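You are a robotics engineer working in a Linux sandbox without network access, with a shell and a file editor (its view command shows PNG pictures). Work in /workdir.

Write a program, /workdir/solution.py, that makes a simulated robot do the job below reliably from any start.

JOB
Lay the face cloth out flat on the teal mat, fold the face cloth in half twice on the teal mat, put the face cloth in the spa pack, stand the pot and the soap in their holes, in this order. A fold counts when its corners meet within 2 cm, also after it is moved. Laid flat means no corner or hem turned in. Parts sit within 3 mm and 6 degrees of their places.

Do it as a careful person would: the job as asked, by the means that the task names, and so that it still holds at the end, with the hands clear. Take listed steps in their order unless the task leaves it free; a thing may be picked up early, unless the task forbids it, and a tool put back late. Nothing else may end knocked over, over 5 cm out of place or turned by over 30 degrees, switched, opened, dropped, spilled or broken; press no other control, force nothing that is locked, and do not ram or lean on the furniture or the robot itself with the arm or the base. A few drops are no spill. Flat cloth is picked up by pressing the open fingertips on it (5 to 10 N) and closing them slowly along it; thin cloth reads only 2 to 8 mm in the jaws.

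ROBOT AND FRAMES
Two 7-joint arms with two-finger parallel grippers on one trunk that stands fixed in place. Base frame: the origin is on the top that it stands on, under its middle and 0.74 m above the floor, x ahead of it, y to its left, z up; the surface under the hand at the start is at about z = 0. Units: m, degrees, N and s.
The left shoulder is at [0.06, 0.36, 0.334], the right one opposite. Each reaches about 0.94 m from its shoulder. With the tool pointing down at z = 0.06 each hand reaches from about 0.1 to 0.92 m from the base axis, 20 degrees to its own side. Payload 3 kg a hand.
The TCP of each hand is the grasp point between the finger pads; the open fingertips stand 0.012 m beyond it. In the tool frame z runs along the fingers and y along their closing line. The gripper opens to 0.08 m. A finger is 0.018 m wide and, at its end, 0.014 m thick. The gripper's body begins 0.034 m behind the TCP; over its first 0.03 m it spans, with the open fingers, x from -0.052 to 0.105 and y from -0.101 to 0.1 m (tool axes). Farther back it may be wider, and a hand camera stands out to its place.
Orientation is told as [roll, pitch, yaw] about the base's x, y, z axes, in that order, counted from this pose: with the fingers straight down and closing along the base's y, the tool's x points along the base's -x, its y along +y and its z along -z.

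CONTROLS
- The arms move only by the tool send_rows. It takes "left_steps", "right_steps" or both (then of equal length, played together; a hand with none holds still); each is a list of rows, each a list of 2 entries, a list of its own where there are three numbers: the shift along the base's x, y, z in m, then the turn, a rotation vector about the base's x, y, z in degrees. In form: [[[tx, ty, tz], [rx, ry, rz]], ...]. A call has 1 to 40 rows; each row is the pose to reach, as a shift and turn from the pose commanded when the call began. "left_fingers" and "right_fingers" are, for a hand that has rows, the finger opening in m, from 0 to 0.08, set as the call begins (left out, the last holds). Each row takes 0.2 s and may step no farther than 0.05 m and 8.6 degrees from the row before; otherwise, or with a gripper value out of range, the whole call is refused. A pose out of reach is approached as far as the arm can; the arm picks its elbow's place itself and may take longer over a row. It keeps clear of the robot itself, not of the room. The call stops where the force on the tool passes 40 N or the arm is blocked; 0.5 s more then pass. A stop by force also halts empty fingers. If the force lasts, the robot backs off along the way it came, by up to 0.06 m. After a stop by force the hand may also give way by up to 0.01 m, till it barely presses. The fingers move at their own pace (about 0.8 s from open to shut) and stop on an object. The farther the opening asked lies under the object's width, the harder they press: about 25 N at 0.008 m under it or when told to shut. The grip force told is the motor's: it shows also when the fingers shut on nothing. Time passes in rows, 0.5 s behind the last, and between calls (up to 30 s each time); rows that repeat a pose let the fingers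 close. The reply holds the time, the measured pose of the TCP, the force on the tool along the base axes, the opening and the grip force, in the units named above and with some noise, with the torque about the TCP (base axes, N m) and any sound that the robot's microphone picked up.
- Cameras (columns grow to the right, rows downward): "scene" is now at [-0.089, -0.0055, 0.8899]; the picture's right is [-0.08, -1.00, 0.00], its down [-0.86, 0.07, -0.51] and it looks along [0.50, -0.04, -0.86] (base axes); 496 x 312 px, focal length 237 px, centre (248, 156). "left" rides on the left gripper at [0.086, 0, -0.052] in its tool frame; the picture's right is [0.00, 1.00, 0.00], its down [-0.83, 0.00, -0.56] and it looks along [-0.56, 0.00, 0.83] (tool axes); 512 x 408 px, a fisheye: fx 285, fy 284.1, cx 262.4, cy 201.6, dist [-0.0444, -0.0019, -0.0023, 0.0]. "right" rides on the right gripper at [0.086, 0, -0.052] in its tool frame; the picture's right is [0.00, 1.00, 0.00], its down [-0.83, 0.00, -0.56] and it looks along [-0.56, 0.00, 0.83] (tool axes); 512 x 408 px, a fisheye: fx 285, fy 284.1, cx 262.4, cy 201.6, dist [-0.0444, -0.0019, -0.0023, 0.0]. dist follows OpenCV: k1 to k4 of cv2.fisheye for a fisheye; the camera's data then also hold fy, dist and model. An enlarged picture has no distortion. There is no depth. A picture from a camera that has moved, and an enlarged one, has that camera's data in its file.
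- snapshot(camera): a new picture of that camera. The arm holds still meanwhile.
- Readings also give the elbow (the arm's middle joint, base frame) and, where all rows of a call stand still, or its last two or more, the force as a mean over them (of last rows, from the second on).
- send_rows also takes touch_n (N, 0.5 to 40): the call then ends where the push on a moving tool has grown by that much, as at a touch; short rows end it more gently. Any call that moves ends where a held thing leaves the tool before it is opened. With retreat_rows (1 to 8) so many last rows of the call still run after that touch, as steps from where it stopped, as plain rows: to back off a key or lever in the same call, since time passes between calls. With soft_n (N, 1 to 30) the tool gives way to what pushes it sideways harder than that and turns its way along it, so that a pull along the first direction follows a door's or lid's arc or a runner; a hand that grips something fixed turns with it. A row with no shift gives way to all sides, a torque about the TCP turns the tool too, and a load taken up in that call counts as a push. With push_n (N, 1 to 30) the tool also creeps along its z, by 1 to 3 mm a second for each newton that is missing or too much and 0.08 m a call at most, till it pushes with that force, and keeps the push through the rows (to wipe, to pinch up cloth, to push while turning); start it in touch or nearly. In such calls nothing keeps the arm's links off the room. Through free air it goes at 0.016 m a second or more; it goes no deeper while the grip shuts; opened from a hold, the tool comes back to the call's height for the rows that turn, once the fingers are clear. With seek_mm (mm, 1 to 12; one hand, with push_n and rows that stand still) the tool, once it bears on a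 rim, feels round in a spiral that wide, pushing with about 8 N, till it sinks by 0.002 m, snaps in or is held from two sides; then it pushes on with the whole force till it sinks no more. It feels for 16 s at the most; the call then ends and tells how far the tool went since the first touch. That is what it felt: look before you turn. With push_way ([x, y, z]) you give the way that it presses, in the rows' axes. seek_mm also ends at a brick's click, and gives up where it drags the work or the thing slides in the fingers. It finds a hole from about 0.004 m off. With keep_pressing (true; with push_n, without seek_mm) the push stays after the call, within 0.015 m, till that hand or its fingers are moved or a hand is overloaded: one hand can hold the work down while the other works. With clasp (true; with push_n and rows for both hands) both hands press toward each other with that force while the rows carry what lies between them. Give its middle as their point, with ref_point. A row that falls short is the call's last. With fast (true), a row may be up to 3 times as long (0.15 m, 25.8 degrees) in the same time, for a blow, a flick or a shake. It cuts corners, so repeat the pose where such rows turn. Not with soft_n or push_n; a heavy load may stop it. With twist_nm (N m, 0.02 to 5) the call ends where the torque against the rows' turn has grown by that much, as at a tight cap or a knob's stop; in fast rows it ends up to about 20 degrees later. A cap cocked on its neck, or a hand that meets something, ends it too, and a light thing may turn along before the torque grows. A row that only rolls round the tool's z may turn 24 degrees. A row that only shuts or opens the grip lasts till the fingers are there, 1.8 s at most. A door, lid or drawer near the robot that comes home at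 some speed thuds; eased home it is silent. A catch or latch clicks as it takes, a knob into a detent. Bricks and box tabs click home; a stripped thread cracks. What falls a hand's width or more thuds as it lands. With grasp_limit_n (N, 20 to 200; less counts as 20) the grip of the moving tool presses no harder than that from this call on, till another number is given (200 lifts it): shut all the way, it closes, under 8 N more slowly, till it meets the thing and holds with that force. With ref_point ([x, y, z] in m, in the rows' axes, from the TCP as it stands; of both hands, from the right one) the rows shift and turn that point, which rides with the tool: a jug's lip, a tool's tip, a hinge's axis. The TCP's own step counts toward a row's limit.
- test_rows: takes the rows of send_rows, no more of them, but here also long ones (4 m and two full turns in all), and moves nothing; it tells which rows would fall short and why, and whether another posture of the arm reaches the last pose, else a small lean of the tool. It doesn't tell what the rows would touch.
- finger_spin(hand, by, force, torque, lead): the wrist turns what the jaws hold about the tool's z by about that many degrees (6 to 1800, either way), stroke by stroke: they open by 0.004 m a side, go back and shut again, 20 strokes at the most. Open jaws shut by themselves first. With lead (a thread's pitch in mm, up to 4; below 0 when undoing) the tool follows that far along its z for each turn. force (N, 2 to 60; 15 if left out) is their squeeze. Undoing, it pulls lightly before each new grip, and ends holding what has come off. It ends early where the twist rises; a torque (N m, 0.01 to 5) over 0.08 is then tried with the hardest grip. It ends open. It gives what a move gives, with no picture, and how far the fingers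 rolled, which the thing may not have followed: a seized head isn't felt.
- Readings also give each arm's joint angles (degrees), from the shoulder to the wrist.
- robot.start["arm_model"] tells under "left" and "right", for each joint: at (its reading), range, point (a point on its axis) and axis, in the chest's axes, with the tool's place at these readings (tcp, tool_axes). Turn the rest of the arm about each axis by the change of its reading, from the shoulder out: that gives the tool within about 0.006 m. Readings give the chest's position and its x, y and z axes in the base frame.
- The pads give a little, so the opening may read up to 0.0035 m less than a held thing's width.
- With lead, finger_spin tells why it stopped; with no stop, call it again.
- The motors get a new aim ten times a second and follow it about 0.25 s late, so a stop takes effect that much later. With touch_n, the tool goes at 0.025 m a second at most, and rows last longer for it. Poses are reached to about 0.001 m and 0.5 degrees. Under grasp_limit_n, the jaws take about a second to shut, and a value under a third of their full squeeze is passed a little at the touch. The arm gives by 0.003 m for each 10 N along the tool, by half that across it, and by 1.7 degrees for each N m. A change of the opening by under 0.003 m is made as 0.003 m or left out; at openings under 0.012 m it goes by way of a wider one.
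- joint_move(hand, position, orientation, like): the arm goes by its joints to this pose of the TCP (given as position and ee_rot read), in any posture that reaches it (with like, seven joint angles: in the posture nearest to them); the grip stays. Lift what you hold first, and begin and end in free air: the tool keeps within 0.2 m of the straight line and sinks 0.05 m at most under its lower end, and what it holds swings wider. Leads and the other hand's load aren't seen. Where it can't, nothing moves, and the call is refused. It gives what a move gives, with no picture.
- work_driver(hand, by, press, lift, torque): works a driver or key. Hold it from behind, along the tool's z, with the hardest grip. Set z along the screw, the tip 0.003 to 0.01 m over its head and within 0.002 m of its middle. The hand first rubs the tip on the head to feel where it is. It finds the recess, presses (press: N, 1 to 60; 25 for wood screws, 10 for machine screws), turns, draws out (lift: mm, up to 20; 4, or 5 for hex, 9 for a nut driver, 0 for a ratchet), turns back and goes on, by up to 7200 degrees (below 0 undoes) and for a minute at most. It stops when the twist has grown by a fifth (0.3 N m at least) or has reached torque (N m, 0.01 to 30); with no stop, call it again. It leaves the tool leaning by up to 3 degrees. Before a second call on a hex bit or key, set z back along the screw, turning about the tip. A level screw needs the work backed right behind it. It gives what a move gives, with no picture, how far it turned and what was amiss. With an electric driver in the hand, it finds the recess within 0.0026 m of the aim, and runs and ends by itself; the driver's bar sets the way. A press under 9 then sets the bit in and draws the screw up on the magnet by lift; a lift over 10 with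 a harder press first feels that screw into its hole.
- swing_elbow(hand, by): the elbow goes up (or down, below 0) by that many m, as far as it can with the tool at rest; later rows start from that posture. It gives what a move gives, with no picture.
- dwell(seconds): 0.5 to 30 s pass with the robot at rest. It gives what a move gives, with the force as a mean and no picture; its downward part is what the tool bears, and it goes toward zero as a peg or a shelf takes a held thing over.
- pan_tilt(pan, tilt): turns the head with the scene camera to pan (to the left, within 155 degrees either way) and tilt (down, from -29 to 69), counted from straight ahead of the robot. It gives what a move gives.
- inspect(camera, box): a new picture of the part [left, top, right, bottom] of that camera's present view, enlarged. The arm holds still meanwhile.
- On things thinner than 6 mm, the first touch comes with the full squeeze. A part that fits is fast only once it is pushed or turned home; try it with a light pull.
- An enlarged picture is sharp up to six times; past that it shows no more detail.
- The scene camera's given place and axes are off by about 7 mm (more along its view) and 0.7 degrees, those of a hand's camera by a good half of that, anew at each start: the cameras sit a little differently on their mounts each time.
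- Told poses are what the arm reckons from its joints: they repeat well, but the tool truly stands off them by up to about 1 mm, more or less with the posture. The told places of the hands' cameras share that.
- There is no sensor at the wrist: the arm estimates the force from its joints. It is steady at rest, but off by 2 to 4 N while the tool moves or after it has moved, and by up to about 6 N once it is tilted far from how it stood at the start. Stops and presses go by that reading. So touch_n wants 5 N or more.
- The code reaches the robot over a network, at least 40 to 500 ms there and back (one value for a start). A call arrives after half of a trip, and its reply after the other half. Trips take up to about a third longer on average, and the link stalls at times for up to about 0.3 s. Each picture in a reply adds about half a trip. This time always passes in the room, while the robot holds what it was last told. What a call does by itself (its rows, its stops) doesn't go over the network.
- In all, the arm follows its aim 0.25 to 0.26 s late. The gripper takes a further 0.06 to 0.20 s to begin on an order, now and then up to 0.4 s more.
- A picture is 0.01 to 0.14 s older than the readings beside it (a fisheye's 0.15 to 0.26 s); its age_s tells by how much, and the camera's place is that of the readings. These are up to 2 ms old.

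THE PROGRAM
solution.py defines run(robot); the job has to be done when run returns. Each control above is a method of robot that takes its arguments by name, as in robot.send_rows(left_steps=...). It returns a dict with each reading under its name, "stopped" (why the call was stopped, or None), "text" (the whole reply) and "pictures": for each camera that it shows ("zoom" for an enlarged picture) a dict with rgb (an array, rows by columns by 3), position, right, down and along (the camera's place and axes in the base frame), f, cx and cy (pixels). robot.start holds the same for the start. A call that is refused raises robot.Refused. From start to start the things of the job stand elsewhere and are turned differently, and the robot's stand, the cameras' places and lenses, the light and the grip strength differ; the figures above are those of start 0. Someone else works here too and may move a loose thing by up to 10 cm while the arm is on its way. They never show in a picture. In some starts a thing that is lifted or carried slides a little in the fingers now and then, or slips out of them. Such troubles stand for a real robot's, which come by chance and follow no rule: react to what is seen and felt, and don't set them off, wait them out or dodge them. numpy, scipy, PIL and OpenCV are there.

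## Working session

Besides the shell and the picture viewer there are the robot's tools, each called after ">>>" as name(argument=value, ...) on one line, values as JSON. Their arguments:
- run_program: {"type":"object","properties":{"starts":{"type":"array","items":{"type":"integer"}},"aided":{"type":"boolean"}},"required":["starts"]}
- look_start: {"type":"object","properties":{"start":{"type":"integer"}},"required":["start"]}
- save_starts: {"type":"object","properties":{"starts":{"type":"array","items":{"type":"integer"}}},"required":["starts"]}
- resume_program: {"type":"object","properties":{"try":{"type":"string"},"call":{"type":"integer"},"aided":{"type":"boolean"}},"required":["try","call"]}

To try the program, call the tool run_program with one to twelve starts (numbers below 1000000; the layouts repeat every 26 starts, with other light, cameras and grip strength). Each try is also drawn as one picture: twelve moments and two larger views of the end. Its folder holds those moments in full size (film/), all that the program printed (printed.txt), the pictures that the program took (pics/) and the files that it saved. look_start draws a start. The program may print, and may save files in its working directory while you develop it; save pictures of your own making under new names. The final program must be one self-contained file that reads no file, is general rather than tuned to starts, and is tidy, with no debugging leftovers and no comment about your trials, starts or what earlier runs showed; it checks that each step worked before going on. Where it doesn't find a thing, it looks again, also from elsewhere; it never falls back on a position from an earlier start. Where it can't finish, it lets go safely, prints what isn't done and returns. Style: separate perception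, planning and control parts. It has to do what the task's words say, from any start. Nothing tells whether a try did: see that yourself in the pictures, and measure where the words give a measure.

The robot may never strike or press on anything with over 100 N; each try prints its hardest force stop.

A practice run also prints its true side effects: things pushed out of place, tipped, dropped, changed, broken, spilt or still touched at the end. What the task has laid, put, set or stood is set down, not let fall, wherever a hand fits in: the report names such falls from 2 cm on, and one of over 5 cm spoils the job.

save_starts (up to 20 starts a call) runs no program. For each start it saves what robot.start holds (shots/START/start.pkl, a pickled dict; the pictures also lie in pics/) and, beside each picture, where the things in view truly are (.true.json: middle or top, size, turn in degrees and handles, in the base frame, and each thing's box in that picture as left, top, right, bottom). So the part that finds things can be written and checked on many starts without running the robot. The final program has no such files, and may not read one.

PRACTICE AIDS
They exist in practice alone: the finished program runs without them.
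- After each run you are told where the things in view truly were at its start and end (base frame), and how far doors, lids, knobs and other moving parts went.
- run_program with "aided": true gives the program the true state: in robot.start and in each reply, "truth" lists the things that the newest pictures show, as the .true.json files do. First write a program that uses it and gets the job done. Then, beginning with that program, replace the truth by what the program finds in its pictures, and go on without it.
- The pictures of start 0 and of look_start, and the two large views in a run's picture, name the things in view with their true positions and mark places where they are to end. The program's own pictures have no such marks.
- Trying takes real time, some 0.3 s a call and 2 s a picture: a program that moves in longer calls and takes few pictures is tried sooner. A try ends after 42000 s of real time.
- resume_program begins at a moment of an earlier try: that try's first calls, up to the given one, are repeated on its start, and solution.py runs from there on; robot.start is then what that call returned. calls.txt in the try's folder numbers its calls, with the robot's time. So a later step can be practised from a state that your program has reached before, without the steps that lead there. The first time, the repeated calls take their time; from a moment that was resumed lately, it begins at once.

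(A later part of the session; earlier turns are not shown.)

>>> run_program(starts=[182,183,184,185,186,187,188,189,190,191,192,194], aided=true)

```text
start 182: the program ran to its end; ended at 936 s after 525 calls; force stops 0; side effects: none; picture: runs/037_start182/film.png
truly, at the start (base frame, m): face cloth middle [0.298, -0.378, 0.018], its own corners [[0.174, -0.421, 0.016], [0.349, -0.494, 0.007], [0.415, -0.358, 0.007], [0.242, -0.256, 0.011]], 40% lying open; teal mat top [0.5, -0.11, 0.0], turned 90.0 degrees; spa pack top [0.576, 0.206, 0.004], turned 85.0 degrees; spa pack middle [0.579, 0.244, 0.018], turned 85.0 degrees; night cream pot middle [0.403, 0.186, 0.016], turned 102.0 degrees; boxed soap middle [0.375, 0.302, 0.014], turned 14.0 degrees; face cloth tray middle [0.299, -0.377, 0.02], turned 67.0 degrees
truly, at the end (base frame, m): face cloth middle [0.588, -0.068, 0.012], its own corners [[0.645, -0.258, 0.011], [0.544, -0.014, 0.003], [0.512, 0.048, 0.003], [0.434, -0.076, 0.018]], 47% lying open; teal mat top [0.5, -0.11, 0.0], turned 90.0 degrees; spa pack top [0.576, 0.206, 0.004], turned 85.0 degrees; spa pack middle [0.579, 0.244, 0.018], turned 85.0 degrees; night cream pot middle [0.403, 0.186, 0.016], turned 102.0 degrees; boxed soap middle [0.375, 0.302, 0.014], turned 14.0 degrees; face cloth tray middle [0.305, -0.376, 0.02], turned 71.0 degrees
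Not done: lay out, fold and stow the cloth (out of time)
Not done: stand the pot in its hole
Not done: stand the soap in its hole

start 183: the program ran to its end; ended at 693 s after 416 calls; force stops 0; side effects: none; picture: runs/037_start183/film.png
truly, at the start (base frame, m): face cloth middle [0.292, -0.282, 0.018], its own corners [[0.208, -0.384, 0.016], [0.396, -0.355, 0.007], [0.381, -0.204, 0.007], [0.181, -0.207, 0.011]], 40% lying open; teal mat top [0.5, -0.01, 0.0], turned 90.0 degrees; spa pack top [0.567, 0.307, 0.004], turned 90.0 degrees; spa pack middle [0.567, 0.345, 0.018], turned 90.0 degrees; night cream pot middle [0.375, 0.287, 0.016], turned 88.0 degrees; boxed soap middle [0.387, 0.362, 0.014], turned 117.0 degrees
truly, at the end (base frame, m): face cloth middle [0.567, 0.299, 0.019], its own corners [[0.624, 0.38, 0.012], [0.624, 0.386, 0.019], [0.627, 0.376, 0.025], [0.623, 0.373, 0.007]], 26% lying open; teal mat top [0.5, -0.01, 0.0], turned 90.0 degrees; spa pack top [0.569, 0.309, 0.004], turned 90.0 degrees; spa pack middle [0.569, 0.347, 0.018], turned 90.0 degrees; night cream pot middle [0.622, 0.45, 0.024], turned 88.0 degrees; boxed soap middle [0.535, 0.449, 0.022], turned 90.0 degrees; face cloth tray middle [0.297, -0.303, 0.02], turned 99.0 degrees

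start 184: the program ran to its end; ended at 872 s after 473 calls; force stops 0; side effects: none; picture: runs/037_start184/film.png
truly, at the start (base frame, m): face cloth middle [0.415, -0.277, 0.018], its own corners [[0.288, -0.312, 0.016], [0.457, -0.396, 0.007], [0.533, -0.265, 0.007], [0.367, -0.152, 0.011]], 40% lying open; teal mat top [0.5, -0.06, 0.0], turned 90.0 degrees; spa pack top [0.544, 0.489, 0.004], turned -81.0 degrees; spa pack middle [0.551, 0.452, 0.018], turned -81.0 degrees; night cream pot middle [0.418, 0.243, 0.016], turned 101.0 degrees; boxed soap middle [0.347, 0.32, 0.014], turned -52.0 degrees; face cloth tray middle [0.416, -0.276, 0.02], turned 64.0 degrees
truly, at the end (base frame, m): face cloth middle [0.489, -0.044, 0.004], its own corners [[0.363, -0.141, 0.055], [0.631, -0.196, 0.005], [0.631, 0.105, 0.003], [0.331, 0.086, 0.004]], 96% lying open; teal mat top [0.5, -0.06, 0.0], turned 90.0 degrees; spa pack top [0.545, 0.489, 0.004], turned -81.0 degrees; spa pack middle [0.551, 0.452, 0.018], turned -81.0 degrees; night cream pot middle [0.418, 0.243, 0.016], turned 101.0 degrees; boxed soap middle [0.347, 0.32, 0.014], turned -52.0 degrees; face cloth tray middle [0.423, -0.277, 0.02], turned 62.0 degrees
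Not done: lay out, fold and stow the cloth (out of time)
Not done: stand the pot in its hole
Not done: stand the soap in its hole

start 185: the program ran to its end; ended at 953 s after 551 calls; force stops 0; side effects: none; picture: runs/037_start185/film.png
truly, at the start (base frame, m): face cloth middle [0.413, -0.247, 0.018], its own corners [[0.392, -0.378, 0.016], [0.54, -0.259, 0.007], [0.452, -0.136, 0.007], [0.28, -0.239, 0.011]], 40% lying open; teal mat top [0.5, -0.01, 0.0], turned 90.0 degrees; spa pack top [0.577, 0.306, 0.004], turned 87.0 degrees; spa pack middle [0.579, 0.344, 0.018], turned 87.0 degrees; night cream pot middle [0.401, 0.279, 0.016], turned 80.0 degrees; boxed soap middle [0.369, 0.351, 0.014], turned 114.0 degrees; face cloth tray middle [0.413, -0.246, 0.02], turned 129.0 degrees
truly, at the end (base frame, m): face cloth middle [0.577, 0.3, 0.019], its own corners [[0.628, 0.389, 0.017], [0.631, 0.385, 0.025], [0.615, 0.386, 0.03], [0.618, 0.358, 0.006]], 25% lying open; teal mat top [0.5, -0.01, 0.0], turned 90.0 degrees; spa pack top [0.577, 0.306, 0.004], turned 87.0 degrees; spa pack middle [0.579, 0.344, 0.018], turned 87.0 degrees; night cream pot middle [0.401, 0.279, 0.016], turned 80.0 degrees; boxed soap middle [0.369, 0.351, 0.014], turned 114.0 degrees; face cloth tray middle [0.408, -0.25, 0.02], turned 129.0 degrees
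Not done: stand the pot in its hole (out of time)
Not done: stand the soap in its hole

start 186: the program ran to its end; ended at 883 s after 501 calls; force stops 0; side effects: none; picture: runs/037_start186/film.png
truly, at the start (base frame, m): face cloth middle [0.322, -0.268, 0.018], its own corners [[0.191, -0.284, 0.016], [0.346, -0.393, 0.007], [0.441, -0.274, 0.007], [0.294, -0.137, 0.011]], 40% lying open; teal mat top [0.5, -0.01, 0.0], turned 90.0 degrees; spa pack top [0.575, 0.305, 0.004], turned 89.0 degrees; spa pack middle [0.576, 0.343, 0.018], turned 89.0 degrees; night cream pot middle [0.41, 0.259, 0.016], turned 104.0 degrees; boxed soap middle [0.379, 0.374, 0.014], turned -87.0 degrees; face cloth tray middle [0.324, -0.268, 0.02], turned 55.0 degrees
truly, at the end (base frame, m): face cloth middle [0.544, -0.007, 0.013], its own corners [[0.649, -0.024, 0.003], [0.549, -0.038, 0.003], [0.352, 0.011, 0.029], [0.633, 0.047, 0.003]], 39% lying open; teal mat top [0.5, -0.01, 0.0], turned 90.0 degrees; spa pack top [0.578, 0.362, 0.004], turned 84.0 degrees; spa pack middle [0.582, 0.4, 0.018], turned 84.0 degrees; night cream pot middle [0.408, 0.261, 0.016], turned 106.0 degrees; boxed soap middle [0.379, 0.374, 0.014], turned -87.0 degrees; face cloth tray middle [0.33, -0.27, 0.02], turned 56.0 degrees
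Not done: lay out, fold and stow the cloth (out of time)
Not done: stand the pot in its hole
Not done: stand the soap in its hole

start 187: the program ran to its end; ended at 775 s after 392 calls; force stops 1, the hardest at 40 N; side effects: none; picture: runs/037_start187/film.png
truly, at the start (base frame, m): face cloth middle [0.379, -0.3, 0.018], its own corners [[0.293, -0.4, 0.016], [0.481, -0.376, 0.007], [0.471, -0.225, 0.007], [0.27, -0.223, 0.011]], 39% lying open; teal mat top [0.5, -0.01, 0.0], turned 90.0 degrees; spa pack top [0.577, 0.413, 0.004], turned -99.0 degrees; spa pack middle [0.571, 0.375, 0.018], turned -99.0 degrees; night cream pot middle [0.387, 0.277, 0.016], turned 86.0 degrees; boxed soap middle [0.338, 0.359, 0.014], turned -166.0 degrees; face cloth tray middle [0.38, -0.299, 0.02], turned 97.0 degrees
truly, at the end (base frame, m): face cloth middle [0.565, 0.427, 0.021], its own corners [[0.606, 0.336, 0.022], [0.617, 0.335, 0.013], [0.591, 0.338, 0.01], [0.583, 0.345, 0.007]], 25% lying open; teal mat top [0.5, -0.01, 0.0], turned 90.0 degrees; spa pack top [0.574, 0.415, 0.004], turned -100.0 degrees; spa pack middle [0.567, 0.378, 0.018], turned -100.0 degrees; night cream pot middle [0.498, 0.285, 0.024], turned 87.0 degrees; boxed soap middle [0.584, 0.271, 0.022], turned -100.0 degrees; face cloth tray middle [0.38, -0.299, 0.02], turned 97.0 degrees

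start 188: the program ran to its end; ended at 60 s after 44 calls; force stops 0; side effects: none; picture: runs/037_start188/film.png
truly, at the start (base frame, m): face cloth middle [0.281, -0.318, 0.018], its own corners [[0.19, -0.414, 0.016], [0.379, -0.398, 0.007], [0.375, -0.247, 0.007], [0.175, -0.237, 0.011]], 40% lying open; teal mat top [0.5, -0.01, 0.0], turned 90.0 degrees; spa pack top [0.559, 0.308, 0.004], turned 80.0 degrees; spa pack middle [0.565, 0.345, 0.018], turned 80.0 degrees; night cream pot middle [0.371, 0.248, 0.016], turned 94.0 degrees; boxed soap middle [0.33, 0.356, 0.014], turned 54.0 degrees; face cloth tray middle [0.281, -0.317, 0.02], turned 95.0 degrees
truly, at the end (base frame, m): face cloth middle [0.281, -0.318, 0.018], its own corners [[0.19, -0.414, 0.016], [0.379, -0.398, 0.007], [0.375, -0.247, 0.007], [0.175, -0.237, 0.011]], 40% lying open; teal mat top [0.5, -0.01, 0.0], turned 90.0 degrees; spa pack top [0.559, 0.308, 0.004], turned 80.0 degrees; spa pack middle [0.565, 0.345, 0.018], turned 80.0 degrees; night cream pot middle [0.371, 0.248, 0.016], turned 94.0 degrees; boxed soap middle [0.33, 0.356, 0.014], turned 54.0 degrees; face cloth tray middle [0.281, -0.317, 0.02], turned 95.0 degrees
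Not done: lay out, fold and stow the cloth (the pack is nowhere to be seen)
Not done: stand the pot in its hole
Not done: stand the soap in its hole

start 189: the program ran to its end; ended at 772 s after 464 calls; force stops 0; side effects: none; picture: runs/037_start189/film.png
truly, at the start (base frame, m): face cloth middle [0.47, -0.232, 0.018], its own corners [[0.422, -0.355, 0.016], [0.591, -0.27, 0.007], [0.53, -0.131, 0.007], [0.341, -0.196, 0.011]], 40% lying open; teal mat top [0.5, -0.01, 0.0], turned 90.0 degrees; spa pack top [0.579, 0.299, 0.004], turned 91.0 degrees; spa pack middle [0.578, 0.337, 0.018], turned 91.0 degrees; night cream pot middle [0.414, 0.274, 0.016], turned 92.0 degrees; boxed soap middle [0.361, 0.355, 0.014], turned 111.0 degrees; face cloth tray middle [0.47, -0.231, 0.02], turned 117.0 degrees
truly, at the end (base frame, m): face cloth middle [0.572, 0.284, 0.02], its own corners [[0.634, 0.362, 0.007], [0.636, 0.359, 0.012], [0.634, 0.364, 0.018], [0.619, 0.296, 0.007]], 26% lying open; teal mat top [0.5, -0.01, 0.0], turned 90.0 degrees; spa pack top [0.581, 0.3, 0.004], turned 91.0 degrees; spa pack middle [0.58, 0.338, 0.018], turned 91.0 degrees; night cream pot middle [0.63, 0.442, 0.024], turned 92.0 degrees; boxed soap middle [0.543, 0.44, 0.022], turned 91.0 degrees; face cloth tray middle [0.464, -0.231, 0.02], turned 117.0 degrees

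start 190: the program ran to its end; ended at 832 s after 474 calls; force stops 0; side effects: none; picture: runs/037_start190/film.png
truly, at the start (base frame, m): face cloth middle [0.41, -0.317, 0.018], its own corners [[0.302, -0.393, 0.016], [0.49, -0.415, 0.007], [0.516, -0.266, 0.007], [0.322, -0.216, 0.011]], 40% lying open; teal mat top [0.5, -0.01, 0.0], turned 90.0 degrees; spa pack top [0.563, 0.307, 0.004], turned 88.0 degrees; spa pack middle [0.565, 0.345, 0.018], turned 88.0 degrees; night cream pot middle [0.408, 0.264, 0.016], turned 96.0 degrees; boxed soap middle [0.386, 0.364, 0.014], turned -144.0 degrees; face cloth tray middle [0.41, -0.316, 0.02], turned 83.0 degrees
truly, at the end (base frame, m): face cloth middle [0.434, 0.026, 0.009], its own corners [[0.61, 0.159, 0.007], [0.34, 0.123, 0.003], [0.367, -0.172, 0.003], [0.387, 0.114, 0.005]], 51% lying open; teal mat top [0.5, -0.01, 0.0], turned 90.0 degrees; spa pack top [0.563, 0.307, 0.004], turned 88.0 degrees; spa pack middle [0.565, 0.345, 0.018], turned 88.0 degrees; night cream pot middle [0.408, 0.264, 0.016], turned 96.0 degrees; boxed soap middle [0.386, 0.364, 0.014], turned -144.0 degrees; face cloth tray middle [0.41, -0.316, 0.02], turned 83.0 degrees
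Not done: lay out, fold and stow the cloth (out of time)
Not done: stand the pot in its hole
Not done: stand the soap in its hole

start 191: the program ran to its end; ended at 863 s after 466 calls; force stops 0; side effects: none; picture: runs/037_start191/film.png
truly, at the start (base frame, m): face cloth middle [0.339, -0.247, 0.018], its own corners [[0.259, -0.352, 0.016], [0.445, -0.317, 0.007], [0.426, -0.167, 0.007], [0.226, -0.177, 0.011]], 40% lying open; teal mat top [0.5, -0.01, 0.0], turned 90.0 degrees; spa pack top [0.577, 0.302, 0.004], turned 93.0 degrees; spa pack middle [0.575, 0.34, 0.018], turned 93.0 degrees; night cream pot middle [0.405, 0.259, 0.016], turned 93.0 degrees; boxed soap middle [0.331, 0.392, 0.014], turned -48.0 degrees; face cloth tray middle [0.34, -0.246, 0.02], turned 101.0 degrees
truly, at the end (base frame, m): face cloth middle [0.489, -0.01, 0.004], its own corners [[0.652, 0.138, 0.003], [0.628, -0.164, 0.003], [0.339, -0.147, 0.003], [0.351, 0.139, 0.003]], 98% lying open; teal mat top [0.5, -0.01, 0.0], turned 90.0 degrees; spa pack top [0.577, 0.302, 0.004], turned 93.0 degrees; spa pack middle [0.575, 0.34, 0.018], turned 93.0 degrees; night cream pot middle [0.405, 0.259, 0.016], turned 93.0 degrees; boxed soap middle [0.331, 0.392, 0.014], turned -48.0 degrees; face cloth tray middle [0.342, -0.246, 0.02], turned 100.0 degrees
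Not done: lay out, fold and stow the cloth (out of time)
Not done: stand the pot in its hole
Not done: stand the soap in its hole

start 192: the program ran to its end; ended at 886 s after 488 calls; force stops 0; side effects: none; picture: runs/037_start192/film.png
truly, at the start (base frame, m): face cloth middle [0.335, -0.284, 0.018], its own corners [[0.204, -0.298, 0.016], [0.357, -0.409, 0.007], [0.454, -0.292, 0.007], [0.309, -0.153, 0.011]], 40% lying open; teal mat top [0.5, -0.01, 0.0], turned 90.0 degrees; spa pack top [0.56, 0.305, 0.004], turned 86.0 degrees; spa pack middle [0.562, 0.343, 0.018], turned 86.0 degrees; night cream pot middle [0.395, 0.258, 0.016], turned 79.0 degrees; boxed soap middle [0.355, 0.358, 0.014], turned -21.0 degrees
truly, at the end (base frame, m): face cloth middle [0.483, -0.091, 0.014], its own corners [[0.433, -0.179, 0.008], [0.428, -0.178, 0.014], [0.43, -0.177, 0.021], [0.434, -0.17, 0.003]], 27% lying open; teal mat top [0.5, -0.01, 0.0], turned 90.0 degrees; spa pack top [0.56, 0.305, 0.004], turned 86.0 degrees; spa pack middle [0.562, 0.343, 0.018], turned 86.0 degrees; night cream pot middle [0.395, 0.258, 0.016], turned 79.0 degrees; boxed soap middle [0.355, 0.358, 0.014], turned -21.0 degrees; face cloth tray middle [0.342, -0.284, 0.02], turned 54.0 degrees
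Not done: lay out, fold and stow the cloth (out of time)
Not done: stand the pot in its hole
Not done: stand the soap in its hole

start 194: the program ran to its end; ended at 879 s after 520 calls; force stops 0; side effects: none; picture: runs/037_start194/film.png
truly, at the start (base frame, m): face cloth middle [0.36, -0.246, 0.018], its own corners [[0.232, -0.279, 0.016], [0.4, -0.366, 0.007], [0.478, -0.236, 0.007], [0.314, -0.12, 0.011]], 40% lying open; teal mat top [0.5, -0.01, 0.0], turned 90.0 degrees; spa pack top [0.584, 0.3, 0.004], turned 94.0 degrees; spa pack middle [0.582, 0.338, 0.018], turned 94.0 degrees; night cream pot middle [0.381, 0.288, 0.016], turned 117.0 degrees; boxed soap middle [0.33, 0.363, 0.014], turned 68.0 degrees; face cloth tray middle [0.361, -0.245, 0.02], turned 63.0 degrees
truly, at the end (base frame, m): face cloth middle [0.532, -0.025, 0.006], its own corners [[0.355, 0.093, 0.003], [0.456, -0.133, 0.003], [0.604, -0.153, 0.004], [0.653, 0.136, 0.003]], 84% lying open; teal mat top [0.5, -0.01, 0.0], turned 90.0 degrees; spa pack top [0.584, 0.3, 0.004], turned 94.0 degrees; spa pack middle [0.582, 0.338, 0.018], turned 94.0 degrees; night cream pot middle [0.381, 0.288, 0.016], turned 117.0 degrees; boxed soap middle [0.33, 0.363, 0.014], turned 68.0 degrees; face cloth tray middle [0.366, -0.246, 0.02], turned 63.0 degrees
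Not done: lay out, fold and stow the cloth (out of time)
Not done: stand the pot in its hole
Not done: stand the soap in its hole
```

```bash
cd /workdir && for d in runs/037_*; do echo "== $d"; grep -E "VAR|STR final|LAY |GAP|CLASS|ACCEPTED|RES seated|SETBACK|ERROR|DEVERR|RES flat|END" $d/log.txt | cut -c1-190; done | head -330
```

```text
== runs/037_start182
  95  159.0 RES flat TRUE open 1.00 top 7 sides [296, 294, 298, 301] mid [514, -93]
  95  159.0 CLASS 0321 side -1 best -1
  95  159.0 VAR fold1 (0.0035, 52, 0.05)
 107  182.0 STR final                  0321 top 17 side -1 bottom [72, 8] moving [7, 8] still [1, 6]
 117  208.2 LAY mat     top 31 at [68, 78] x [1, 0, -2, 12] u [-5, 0, -6, -26] z [3, 10, 24, 26] S 29
 122  213.9 SETBACK a pose is out of reach
 125  224.3 SETBACK a pose is out of reach
 188  338.2 RES flat TRUE open 1.00 top 7 sides [301, 301, 296, 295] mid [503, -104]
 188  338.2 CLASS 2103 side -1 best -1
 188  338.2 VAR fold1 (0.0035, 35, 0.07)
 200  360.1 STR final                  2103 top 17 side -1 bottom [68, 3] moving [-2, 8] still [-5, 7]
 210  385.7 LAY mat     top 31 at [71, 75] x [-5, 0, 4, 5] u [-7, 0, 2, -13] z [3, 8, 14, 20] S 15
 215  391.3 SETBACK a pose is out of reach
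 218  402.7 SETBACK a pose is out of reach
 219  405.5 SETBACK a pose is out of reach
 308  570.1 RES flat TRUE open 1.00 top 7 sides [298, 298, 298, 295] mid [494, -108]
 308  570.1 CLASS 1230 side 1 best 1
 308  570.1 VAR fold1 (0.0035, 52, 0.05)
 320  592.1 STR final                  1230 top 17 side 1 bottom [66, 4] moving [-1, 9] still [-5, 6]
 330  616.9 LAY mat     top 37 at [71, 69] x [-6, 0, 4, 10] u [-6, 0, 11, -7] z [3, 8, 8, 17] S 19
 346  629.3 GAP 20.4
 353  642.0 LAY mat     top 37 at [71, 69] x [-6, 0, 4, 11] u [-6, 0, 11, -7] z [3, 8, 8, 17] S 19
 369  653.8 GAP 20.6
 376  667.0 LAY mat     top 37 at [71, 69] x [-6, 0, 4, 11] u [-6, 0, 11, -7] z [3, 8, 8, 17] S 19
 392  679.5 GAP 20.2
 392  679.5 SETBACK the corners do not meet after the second fold
 464  804.9 RES flat TRUE open 1.00 top 8 sides [301, 300, 296, 297] mid [492, -96]
 464  804.9 CLASS 1230 side 1 best 1
 464  804.9 VAR fold1 (0.0035, 35, 0.07)
 476  826.6 STR final                  1230 top 17 side 1 bottom [64, 3] moving [-5, 6] still [-5, 5]
 489  857.9 LAY mat     top 47 at [86, 98] x [-7, 0, -6, 4] u [-4, 0, 2, -212] z [3, 8, 28, 3] S 214
 489  857.9 SETBACK the corners do not meet after the second fold
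 512  898.6 ERROR Traceback (most recent call last):
 525  935.9 END real 6496 s
== runs/037_start183
  89  170.4 RES flat TRUE open 1.00 top 7 sides [300, 297, 299, 300] mid [507, 0]
  89  170.4 CLASS 1230 side 1 best 1
  89  170.4 VAR fold1 (0.0035, 35, 0.07)
 101  193.0 STR final                  1230 top 17 side 1 bottom [64, 3] moving [0, 2] still [-9, 0]
 111  220.2 LAY mat     top 37 at [71, 72] x [-9, 0, -2, 3] u [-1, 0, 12, -22] z [3, 8, 12, 21] S 34
 127  235.2 GAP 35.9
 134  249.5 LAY mat     top 37 at [71, 72] x [-9, 0, -2, 4] u [-1, 0, 12, -22] z [3, 8, 12, 21] S 35
 150  264.5 GAP 35.9
 157  278.6 LAY mat     top 37 at [71, 71] x [-9, 0, -2, 4] u [-1, 0, 12, -22] z [3, 8, 12, 20] S 35
 173  293.5 GAP 35.4
 173  293.5 SETBACK the corners do not meet after the second fold
 237  414.4 RES flat TRUE open 1.00 top 8 sides [301, 302, 297, 298] mid [500, 3]
 237  414.4 CLASS 3012 side 1 best 1
 237  414.4 VAR fold1 (0.0035, 52, 0.05)
 249  439.5 STR final                  3012 top 19 side 1 bottom [69, 3] moving [-3, 10] still [4, 9]
 259  466.6 LAY mat     top 51 at [70, 77] x [3, 0, 1, -1] u [-9, 0, -6, -72] z [3, 7, 38, 35] S 72
 266  481.9 LAY mat     top 35 at [70, 66] x [4, 0, 0, -10] u [-9, 0, 6, 10] z [3, 8, 15, 20] S 24
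 282  495.3 GAP 10.8
 282  495.3 VAR stow 40
 288  507.4 LAY mat     top 35 at [71, 67] x [4, 0, 0, -10] u [-9, 0, 6, 10] z [3, 8, 15, 20] S 24
 303  547.1 LAY pack    top 43 at [67, 63] x [-6, 0, 6, -4] u [-3, 0, 0, 2] z [7, 12, 19, 25] S 12
 319  560.5 GAP 10.8
 319  560.5 RES ACCEPTED TRUE [567, 345] 90.0 tilt 0 foot 0.0
 319  560.5 SETBACK the pot does not sit in its hole
 375  635.8 RES seated pot True TRUE [621, 449] 88.0 tilt 0 foot 0.008 [-0.3 -1.4]
 375  635.8 SETBACK the soap does not sit in its hole
 415  690.9 RES seated soap True TRUE [535, 449] 90.0 tilt 0 foot 0.008 [-1.3 -2. ]
 416  693.3 END real 4473 s
== runs/037_start184
  82  154.0 RES flat TRUE open 1.00 top 8 sides [296, 295, 299, 300] mid [489, -55]
  82  154.0 CLASS 3012 side 1 best 1
  82  154.0 VAR fold1 (0.0035, 52, 0.05)
  94  177.1 STR final                  3012 top 17 side 1 bottom [67, 3] moving [-6, 8] still [3, 10]
 104  201.9 LAY mat     top 58 at [69, 73] x [2, 0, -2, -8] u [-10, 0, 5, -68] z [3, 6, 16, 45] S 73
 111  216.2 LAY mat     top 34 at [71, 73] x [2, 0, -2, -3] u [-10, 0, 6, -4] z [3, 6, 15, 21] S 16
 127  227.2 GAP 10.8
 127  227.2 VAR stow 40
 133  238.3 LAY mat     top 34 at [74, 70] x [1, 0, -2, -3] u [-10, 0, 6, -4] z [3, 6, 15, 21] S 16
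 148  280.8 LAY pack    top 45 at [83, 58] x [-6, 0, -14, -11] u [5, 0, 18, -1] z [9, 11, 19, 24] S 23
 164  292.5 GAP 23.0
 164  292.5 SETBACK the corners do not meet in the pack
 216  387.4 RES flat TRUE open 1.00 top 14 sides [298, 301, 297, 296] mid [506, -57]
 216  387.4 CLASS 2103 side -1 best -1
 216  387.4 VAR fold1 (0.0035, 35, 0.07)
 228  409.2 STR final                  2103 top 20 side -1 bottom [68, 1] moving [1, 8] still [6, 8]
 238  435.9 LAY mat     top 61 at [68, 77] x [2, 0, 0, 0] u [-9, 0, 1, -84] z [3, 13, 19, 34] S 85
 245  450.2 LAY mat     top 33 at [67, 75] x [2, 0, 1, 1] u [-9, 0, 1, -6] z [3, 12, 18, 23] S 10
 258  462.2 SETBACK a pose is out of reach
 261  472.8 SETBACK a pose is out of reach
 376  680.9 RES flat TRUE open 1.00 top 9 sides [298, 297, 301, 298] mid [514, -52]
 376  680.9 CLASS 0123 side -1 best -1
 376  680.9 VAR fold1 (0.0035, 52, 0.05)
 390  708.0 STR final                  0123 top 20 side -1 bottom [64, 3] moving [-4, 6] still [-6, 5]
 400  733.7 LAY mat     top 38 at [70, 64] x [-6, 0, 6, 9] u [-5, 0, 15, 0] z [3, 8, 11, 19] S 23
 413  743.9 SETBACK a pose is out of reach
 416  754.8 SETBACK a pose is out of reach
 460  838.4 ERROR Traceback (most recent call last):
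 473  871.7 END real 6183 s
== runs/037_start185
 101  189.2 RES flat TRUE open 1.00 top 9 sides [300, 302, 295, 294] mid [507, -4]
 101  189.2 CLASS 3012 side 1 best 1
 101  189.2 VAR fold1 (0.0035, 35, 0.07)
 113  210.5 STR final                  3012 top 18 side 1 bottom [66, 3] moving [-2, 8] still [-1, 9]
 123  234.8 LAY mat     top 33 at [69, 71] x [-1, 0, 2, 5] u [-8, 0, 10, -6] z [3, 7, 17, 21] S 18
 139  245.7 GAP 16.4
 139  245.7 VAR stow 40
 145  256.7 LAY mat     top 33 at [68, 71] x [-1, 0, 2, 5] u [-8, 0, 10, -6] z [3, 7, 17, 21] S 18
 160  294.3 LAY pack    top 46 at [80, 52] x [-12, 0, -16, -9] u [5, 0, 22, 7] z [7, 11, 19, 24] S 28
 176  306.8 GAP 27.6
 176  306.8 SETBACK the corners do not meet in the pack
 277  487.7 RES flat TRUE open 1.00 top 9 sides [297, 298, 299, 296] mid [510, -2]
 277  487.7 CLASS 2103 side -1 best -1
 277  487.7 VAR fold1 (0.0035, 52, 0.05)
 289  510.9 STR final                  2103 top 20 side -1 bottom [67, 5] moving [-2, 14] still [13, 15]
 299  535.1 LAY mat     top 33 at [56, 76] x [13, 0, 9, 13] u [-14, 0, 1, -8] z [3, 10, 16, 20] S 19
 315  546.8 GAP 15.0
 315  546.8 VAR stow 25
 321  558.8 LAY mat     top 33 at [56, 76] x [13, 0, 9, 13] u [-14, 0, 1, -8] z [3, 10, 16, 20] S 19
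 336  592.2 LAY pack    top 42 at [72, 63] x [-14, 0, -4, 3] u [9, 0, 3, -14] z [8, 16, 20, 26] S 29
 352  603.6 GAP 26.9
 352  603.6 SETBACK the corners do not meet in the pack
 420  719.1 SETBACK the fingers caught too little of the cloth
 456  785.4 RES flat TRUE open 1.00 top 8 sides [299, 301, 300, 295] mid [508, 2]
 456  785.4 CLASS 3012 side 1 best 1
 456  785.4 VAR fold1 (0.0035, 35, 0.07)
 468  807.4 STR final                  3012 top 17 side 1 bottom [66, -1] moving [0, 4] still [-7, 4]
 478  832.2 LAY mat     top 61 at [72, 75] x [-7, 0, 0, -2] u [-4, 0, 4, -72] z [3, 8, 15, 34] S 76
 485  846.3 LAY mat     top 35 at [70, 75] x [-7, 0, 0, 2] u [-4, 0, 4, -12] z [3, 8, 14, 20] S 16
 501  857.5 GAP 15.7
 501  857.5 VAR stow 40
 507  868.5 LAY mat     top 35 at [71, 74] x [-7, 0, 0, 2] u [-4, 0, 4, -12] z [3, 8, 14, 20] S 16
 522  906.7 LAY pack    top 51 at [76, 66] x [-28, 0, -5, 0] u [-16, 0, 2, -13] z [6, 17, 25, 30] S 33
 538  919.3 GAP 17.0
 538  919.3 RES ACCEPTED TRUE [579, 344] 87.0 tilt 0 foot 0.0
 538  919.3 ERROR Traceback (most recent call last):
 551  953.2 END real 6583 s
== runs/037_start186
  87  156.5 RES flat TRUE open 1.00 top 10 sides [301, 301, 293, 295] mid [501, -1]
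  87  156.5 CLASS 3012 side 1 best 1
  87  156.5 VAR fold1 (0.0035, 52, 0.05)
  99  180.0 STR final                  3012 top 21 side 1 bottom [72, -2] moving [14, 4] still [2, 4]
 109  205.5 LAY mat     top 54 at [66, 74] x [3, 0, -12, 8] u [-3, 0, -2, -80] z [3, 7, 37, 35] S 81
 119  222.5 LAY mat     top 57 at [62, 70] x [3, 0, -7, 10] u [-3, 0, -1, -77] z [3, 6, 47, 37] S 78
 129  239.5 LAY mat     top 58 at [62, 45] x [-1, 0, -9, 8] u [-12, 0, 23, -44] z [2, 4, 50, 45] S 69
 129  239.5 SETBACK the corners do not meet after the second fold
 142  259.5 SETBACK something hard is under the fingers
 215  398.4 RES flat TRUE open 1.00 top 8 sides [303, 296, 297, 298] mid [486, 7]
 215  398.4 CLASS 0123 side 1 best -1
 215  398.4 VAR fold1 (0.0035, 35, 0.07)
 227  419.9 STR final                  0123 top 28 side 1 bottom [63, -3] moving [-5, -2] still [-4, -5]
 237  446.4 LAY mat     top 41 at [74, 61] x [-3, 0, -3, -7] u [5, 0, 19, 1] z [4, 9, 15, 23] S 19
 253  458.7 GAP 19.5
 260  471.7 LAY mat     top 42 at [74, 60] x [-3, 0, -3, -7] u [5, 0, 19, 1] z [4, 9, 15, 23] S 19
 276  483.7 GAP 19.5
 283  496.6 LAY mat     top 41 at [74, 60] x [-3, 0, -3, -7] u [5, 0, 19, 1] z [4, 9, 15, 23] S 19
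 299  508.8 GAP 19.5
 299  508.8 SETBACK the corners do not meet after the second fold
 393  689.9 RES flat TRUE open 1.00 top 9 sides [299, 298, 299, 300] mid [494, 1]
 393  689.9 CLASS 2103 side -1 best -1
 393  689.9 VAR fold1 (0.0035, 52, 0.05)
 405  711.4 STR final                  2103 top 17 side -1 bottom [70, 0] moving [-3, 8] still [-2, 10]
 415  736.3 LAY mat     top 29 at [70, 77] x [-2, 0, 3, 3] u [-8, 0, -3, -15] z [3, 10, 19, 23] S 15
 431  748.9 GAP 15.6
 431  748.9 VAR stow 25
 440  765.4 LAY mat     top 29 at [70, 77] x [-2, 0, 3, 4] u [-8, 0, -3, -15] z [3, 10, 19, 23] S 15
 455  800.0 LAY pack    top 39 at [80, 67] x [-6, 0, -11, -8] u [-1, 0, 8, -11] z [8, 14, 23, 26] S 19
 471  812.1 GAP 19.6
 471  812.1 SETBACK the corners do not meet in the pack
 488  845.5 ERROR Traceback (most recent call last):
 501  883.0 END real 6047 s
== runs/037_start187
  64  122.2 RES flat TRUE open 1.00 top 9 sides [299, 294, 298, 300] mid [481, -12]
  64  122.2 CLASS 3012 side 1 best 1
  64  122.2 VAR fold1 (0.0035, 35, 0.07)
  76  147.6 STR final                  3012 top 17 side 1 bottom [67, 0] moving [-3, 6] still [-7, 6]
  86  176.7 LAY mat     top 60 at [71, 78] x [-7, 0, 3, -2] u [-5, 0, 0, -71] z [3, 8, 16, 44] S 71
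  93  194.4 LAY mat     top 34 at [71, 76] x [-7, 0, 3, 4] u [-5, 0, 0, -12] z [3, 7, 15, 20] S 13
 109  213.0 GAP 14.0
 109  213.0 VAR stow 25
 115  226.5 LAY mat     top 34 at [68, 78] x [-7, 0, 3, 4] u [-5, 0, 0, -12] z [3, 7, 15, 20] S 13
 130  274.2 LAY pack    top 47 at [76, 68] x [-9, 0, -5, 3] u [-9, 0, 2, -17] z [7, 11, 20, 21] S 20
 146  290.3 GAP 18.0
 146  290.3 SETBACK the corners do not meet in the pack
 234  479.6 RES flat TRUE open 1.00 top 10 sides [299, 293, 301, 299] mid [515, -2]
 234  479.6 CLASS 0123 side -1 best -1
 234  479.6 VAR fold1 (0.0035, 52, 0.05)
 246  507.5 STR final                  0123 top 34 side -1 bottom [64, 3] moving [-2, 6] still [-5, 3]
 256  536.0 LAY mat     top 46 at [69, 65] x [-5, 0, 7, 6] u [-3, 0, 12, -1] z [3, 8, 15, 21] S 19
 272  553.9 GAP 15.4
 272  553.9 VAR stow 40
 278  568.5 LAY mat     top 46 at [69, 65] x [-5, 0, 7, 6] u [-3, 0, 12, -1] z [3, 8, 15, 21] S 19
 293  608.0 LAY pack    top 50 at [77, 47] x [-5, 0, -4, -2] u [-10, 0, 27, 15] z [7, 10, 13, 22] S 36
 309  626.4 GAP 14.2
 309  626.4 RES ACCEPTED TRUE [571, 375] -99.0 tilt 0 foot 0.0
 309  626.4 SETBACK the pot does not sit in its hole
 353  690.6 RES seated pot True TRUE [502, 282] 87.0 tilt 0 foot 0.008 [-0.8 -1. ]
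 353  690.6 SETBACK the soap does not sit in its hole
 391  771.3 RES seated soap True TRUE [584, 271] -100.0 tilt 0 foot 0.008 [-0.9 -0.7]
 392  774.5 END real 5181 s
== runs/037_start188
  43   57.4 SETBACK the pack is nowhere to be seen
  44   60.4 END real 185 s
== runs/037_start189
  79  137.8 RES flat TRUE open 1.00 top 8 sides [300, 296, 294, 301] mid [494, -13]
  79  137.8 CLASS 3012 side -1 best 1
  79  137.8 VAR fold1 (0.0035, 35, 0.07)
  91  160.9 STR final                  3012 top 17 side -1 bottom [66, 2] moving [-6, -3] still [-6, -3]
 101  188.1 LAY mat     top 44 at [75, 64] x [-6, 0, 3, -2] u [3, 0, 19, -15] z [3, 11, 20, 30] S 34
 117  200.0 GAP 39.0
 124  213.7 LAY mat     top 44 at [75, 64] x [-6, 0, 3, -2] u [3, 0, 19, -13] z [3, 11, 20, 27] S 32
 140  227.6 GAP 36.4
 147  242.2 LAY mat     top 43 at [75, 63] x [-6, 0, 3, -2] u [3, 0, 19, -13] z [3, 10, 20, 27] S 32
 163  255.0 GAP 36.1
 163  255.0 SETBACK the corners do not meet after the second fold
 246  410.7 SETBACK stopped in row 4 (left hand): the held thing left the tool; the commanded pose is now the measured one
 285  488.1 RES flat TRUE open 1.00 top 8 sides [301, 301, 295, 293] mid [506, -10]
 285  488.1 CLASS 3012 side 1 best 1
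 285  488.1 VAR fold1 (0.0035, 52, 0.05)
 297  510.7 STR final                  3012 top 17 side 1 bottom [70, 1] moving [4, 7] still [-4, 9]
 307  537.4 LAY mat     top 49 at [66, 77] x [-4, 0, 7, 4] u [-8, 0, -41, -81] z [3, 7, 46, 31] S 81
 314  552.1 LAY mat     top 36 at [69, 71] x [-4, 0, -2, 1] u [-9, 0, 2, 1] z [3, 8, 13, 21] S 11
 330  565.4 GAP 10.8
 330  565.4 VAR stow 25
 336  576.7 LAY mat     top 36 at [72, 68] x [-5, 0, -2, 1] u [-9, 0, 2, 1] z [3, 8, 13, 21] S 11
 351  615.4 LAY pack    top 41 at [71, 58] x [-65, 0, -2, 2] u [-18, 0, 2, 1] z [7, 7, 12, 18] S 70
 367  628.8 GAP 10.8
 367  628.8 RES ACCEPTED TRUE [578, 337] 91.0 tilt 0 foot 0.0
 367  628.8 SETBACK the pot does not sit in its hole
 411  683.5 RES seated pot True TRUE [628, 441] 92.0 tilt 0 foot 0.008 [-0.2 -0.2]
 411  683.5 SETBACK the soap does not sit in its hole
 451  737.0 RES seated soap True TRUE [543, 440] 91.0 tilt 0 foot 0.008 [-0.7 -0.8]
 464  771.7 END real 5120 s
== runs/037_start190
  66  108.9 RES flat TRUE open 1.00 top 8 sides [299, 298, 297, 302] mid [490, -7]
  66  108.9 CLASS 3012 side 1 best 1
  66  108.9 VAR fold1 (0.0035, 52, 0.05)
  78  132.7 STR final                  3012 top 20 side 1 bottom [68, 2] moving [-1, 10] still [5, 10]
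  88  160.3 LAY mat     top 64 at [62, 79] x [5, 0, 5, 5] u [-9, 0, 0, -86] z [5, 7, 17, 32] S 86
  95  174.9 LAY mat     top 37 at [62, 78] x [5, 0, 4, 9] u [-9, 0, 0, -12] z [4, 7, 16, 20] S 15
 111  187.2 GAP 17.1
 111  187.2 VAR stow 25
 117  198.7 LAY mat     top 37 at [62, 78] x [5, 0, 4, 9] u [-9, 0, 0, -12] z [4, 7, 16, 20] S 15
 132  237.3 LAY pack    top 41 at [76, 66] x [-8, 0, -7, -4] u [5, 0, 3, -9] z [9, 11, 21, 25] S 15
 148  250.2 GAP 15.4
 148  250.2 RES ACCEPTED TRUE [565, 345] 88.0 tilt 0 foot 0.0
 148  250.2 SETBACK forced redo
 226  393.8 SETBACK the fingers caught too little of the cloth
 274  490.0 RES flat TRUE open 1.00 top 10 sides [296, 292, 301, 301] mid [512, -2]
 274  490.0 CLASS 0123 side -1 best -1
 274  490.0 VAR fold1 (0.0035, 35, 0.07)
 286  512.8 STR final                  0123 top 17 side -1 bottom [64, 5] moving [-5, 10] still [-5, 8]
 296  539.5 LAY mat     top 37 at [74, 73] x [-5, 0, 0, 0] u [-9, 0, -4, -19] z [3, 8, 18, 22] S 19
 312  553.0 GAP 22.9
 319  567.8 LAY mat     top 37 at [74, 73] x [-5, 0, 0, 0] u [-9, 0, -4, -19] z [3, 8, 17, 22] S 19
 335  581.1 GAP 22.3
 342  595.7 LAY mat     top 37 at [74, 73] x [-5, 0, 0, 0] u [-9, 0, -4, -19] z [3, 8, 17, 22] S 19
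 358  608.2 GAP 22.6
 358  608.2 SETBACK the corners do not meet after the second fold
 359  611.8 SETBACK a pose is out of reach
 473  828.2 ERROR Traceback (most recent call last):
 474  832.0 END real 5959 s
== runs/037_start191
  74  142.4 RES flat TRUE open 1.00 top 8 sides [298, 298, 302, 301] mid [499, -3]
  74  142.4 CLASS 3012 side 1 best 1
  74  142.4 VAR fold1 (0.0035, 35, 0.07)
  86  165.0 STR final                  3012 top 17 side 1 bottom [68, 1] moving [-2, 6] still [-3, 7]
  96  192.8 LAY mat     top 33 at [75, 71] x [-4, 0, -2, 0] u [-6, 0, 7, -7] z [3, 8, 14, 21] S 14
 112  209.0 GAP 15.1
 112  209.0 VAR stow 25
 118  222.2 LAY mat     top 33 at [73, 72] x [-4, 0, -2, 0] u [-6, 0, 7, -7] z [3, 8, 14, 21] S 14
 133  261.8 LAY pack    top 44 at [80, 63] x [-15, 0, -13, -10] u [3, 0, 11, -7] z [9, 9, 19, 27] S 18
 149  275.8 GAP 19.3
 149  275.8 SETBACK the corners do not meet in the pack
 199  370.4 RES flat TRUE open 1.00 top 10 sides [300, 300, 297, 298] mid [499, -3]
 199  370.4 CLASS 0321 side -1 best -1
 199  370.4 VAR fold1 (0.0035, 52, 0.05)
 211  395.1 STR final                  0321 top 17 side -1 bottom [62, 4] moving [0, 5] still [-12, 4]
 221  422.7 LAY mat     top 37 at [71, 73] x [-12, 0, -1, 1] u [-3, 0, 0, -25] z [4, 6, 19, 30] S 26
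 228  438.0 LAY mat     top 37 at [71, 73] x [-12, 0, -1, 2] u [-3, 0, 0, -23] z [4, 6, 19, 27] S 24
 244  452.2 GAP 28.1
 251  467.1 LAY mat     top 37 at [71, 73] x [-12, 0, -1, 2] u [-3, 0, 0, -23] z [4, 6, 19, 27] S 24
 267  482.3 GAP 28.1
 267  482.3 SETBACK the corners do not meet after the second fold
 327  598.1 RES flat TRUE open 1.00 top 8 sides [298, 294, 299, 301] mid [481, 5]
 327  598.1 CLASS 2103 side -1 best -1
 327  598.1 VAR fold1 (0.0035, 35, 0.07)
 339  620.9 STR final                  2103 top 17 side -1 bottom [67, 4] moving [-4, 11] still [0, 12]
 349  648.1 LAY mat     top 62 at [74, 77] x [-2, 0, -4, -8] u [-11, 0, 0, -81] z [3, 10, 19, 36] S 81
 356  663.3 LAY mat     top 36 at [72, 78] x [0, 0, -4, -4] u [-11, 0, 0, -8] z [3, 8, 18, 25] S 12
 372  677.3 GAP 13.2
 372  677.3 VAR stow 25
 378  690.3 LAY mat     top 36 at [73, 77] x [0, 0, -4, -4] u [-11, 0, 0, -8] z [3, 8, 18, 25] S 12
 393  725.6 LAY pack    top 40 at [82, 69] x [-10, 0, -13, -15] u [1, 0, 5, -6] z [7, 13, 22, 29] S 16
 409  741.5 GAP 19.7
 409  741.5 SETBACK the corners do not meet in the pack
 453  827.5 ERROR Traceback (most recent call last):
 466  863.2 END real 5683 s
== runs/037_start192
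  72  131.7 RES flat TRUE open 1.00 top 7 sides [298, 299, 298, 300] mid [494, -7]
  72  131.7 CLASS 3012 side 1 best 1
  72  131.7 VAR fold1 (0.0035, 52, 0.05)
  84  157.9 STR final                  3012 top 16 side 1 bottom [68, -1] moving [-4, 7] still [-3, 9]
  94  186.5 LAY mat     top 35 at [71, 77] x [-4, 0, 1, 2] u [-8, 0, 2, -12] z [3, 7, 16, 21] S 14
 110  202.7 GAP 14.4
 110  202.7 VAR stow 40
 116  215.7 LAY mat     top 35 at [70, 77] x [-4, 0, 1, 2] u [-8, 0, 2, -12] z [3, 7, 16, 21] S 14
 131  255.7 LAY pack    top 38 at [79, 67] x [-15, 0, -9, -9] u [2, 0, 5, -9] z [7, 11, 18, 24] S 15
 147  271.3 GAP 14.4
 147  271.3 RES ACCEPTED TRUE [562, 343] 86.0 tilt 0 foot 0.0
 147  271.3 SETBACK forced redo
 217  406.1 RES flat TRUE open 1.00 top 8 sides [295, 295, 299, 300] mid [513, -8]
 217  406.1 CLASS 1230 side 1 best 1
 217  406.1 VAR fold1 (0.0035, 35, 0.07)
 229  429.4 STR final                  1230 top 17 side 1 bottom [63, 6] moving [-4, 5] still [-7, 8]
 239  458.9 LAY mat     top 40 at [72, 69] x [-7, 0, 0, 1] u [-8, 0, 12, -8] z [3, 8, 14, 20] S 21
 255  472.8 GAP 19.8
 262  486.3 LAY mat     top 40 at [72, 69] x [-7, 0, 0, 1] u [-8, 0, 12, -8] z [3, 8, 14, 20] S 21
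 278  500.2 GAP 19.8
 285  514.1 LAY mat     top 40 at [70, 70] x [-7, 0, 0, 2] u [-8, 0, 12, -8] z [3, 8, 14, 20] S 21
 301  528.1 GAP 19.9
 301  528.1 SETBACK the corners do not meet after the second fold
 414  742.9 RES flat TRUE open 1.00 top 9 sides [299, 299, 299, 301] mid [490, -6]
 414  742.9 CLASS 2103 side -1 best -1
 414  742.9 VAR fold1 (0.0035, 52, 0.05)
 426  766.2 STR final                  2103 top 17 side -1 bottom [69, 1] moving [-3, 9] still [-4, 9]
 436  793.5 LAY mat     top 37 at [72, 74] x [-4, 0, 4, 4] u [-8, 0, -2, -21] z [3, 8, 16, 22] S 21
 452  807.5 GAP 21.7
 459  822.3 LAY mat     top 37 at [65, 72] x [-3, 0, 5, 2] u [-9, 0, -2, -3] z [3, 8, 14, 21] S 10
 472  836.4 SETBACK a pose is out of reach
 475  847.9 SETBACK a pose is out of reach
 475  847.9 ERROR Traceback (most recent call last):
 488  885.4 END real 5789 s
== runs/037_start194
  74  124.4 RES flat TRUE open 1.00 top 9 sides [300, 298, 296, 301] mid [497, -7]
```

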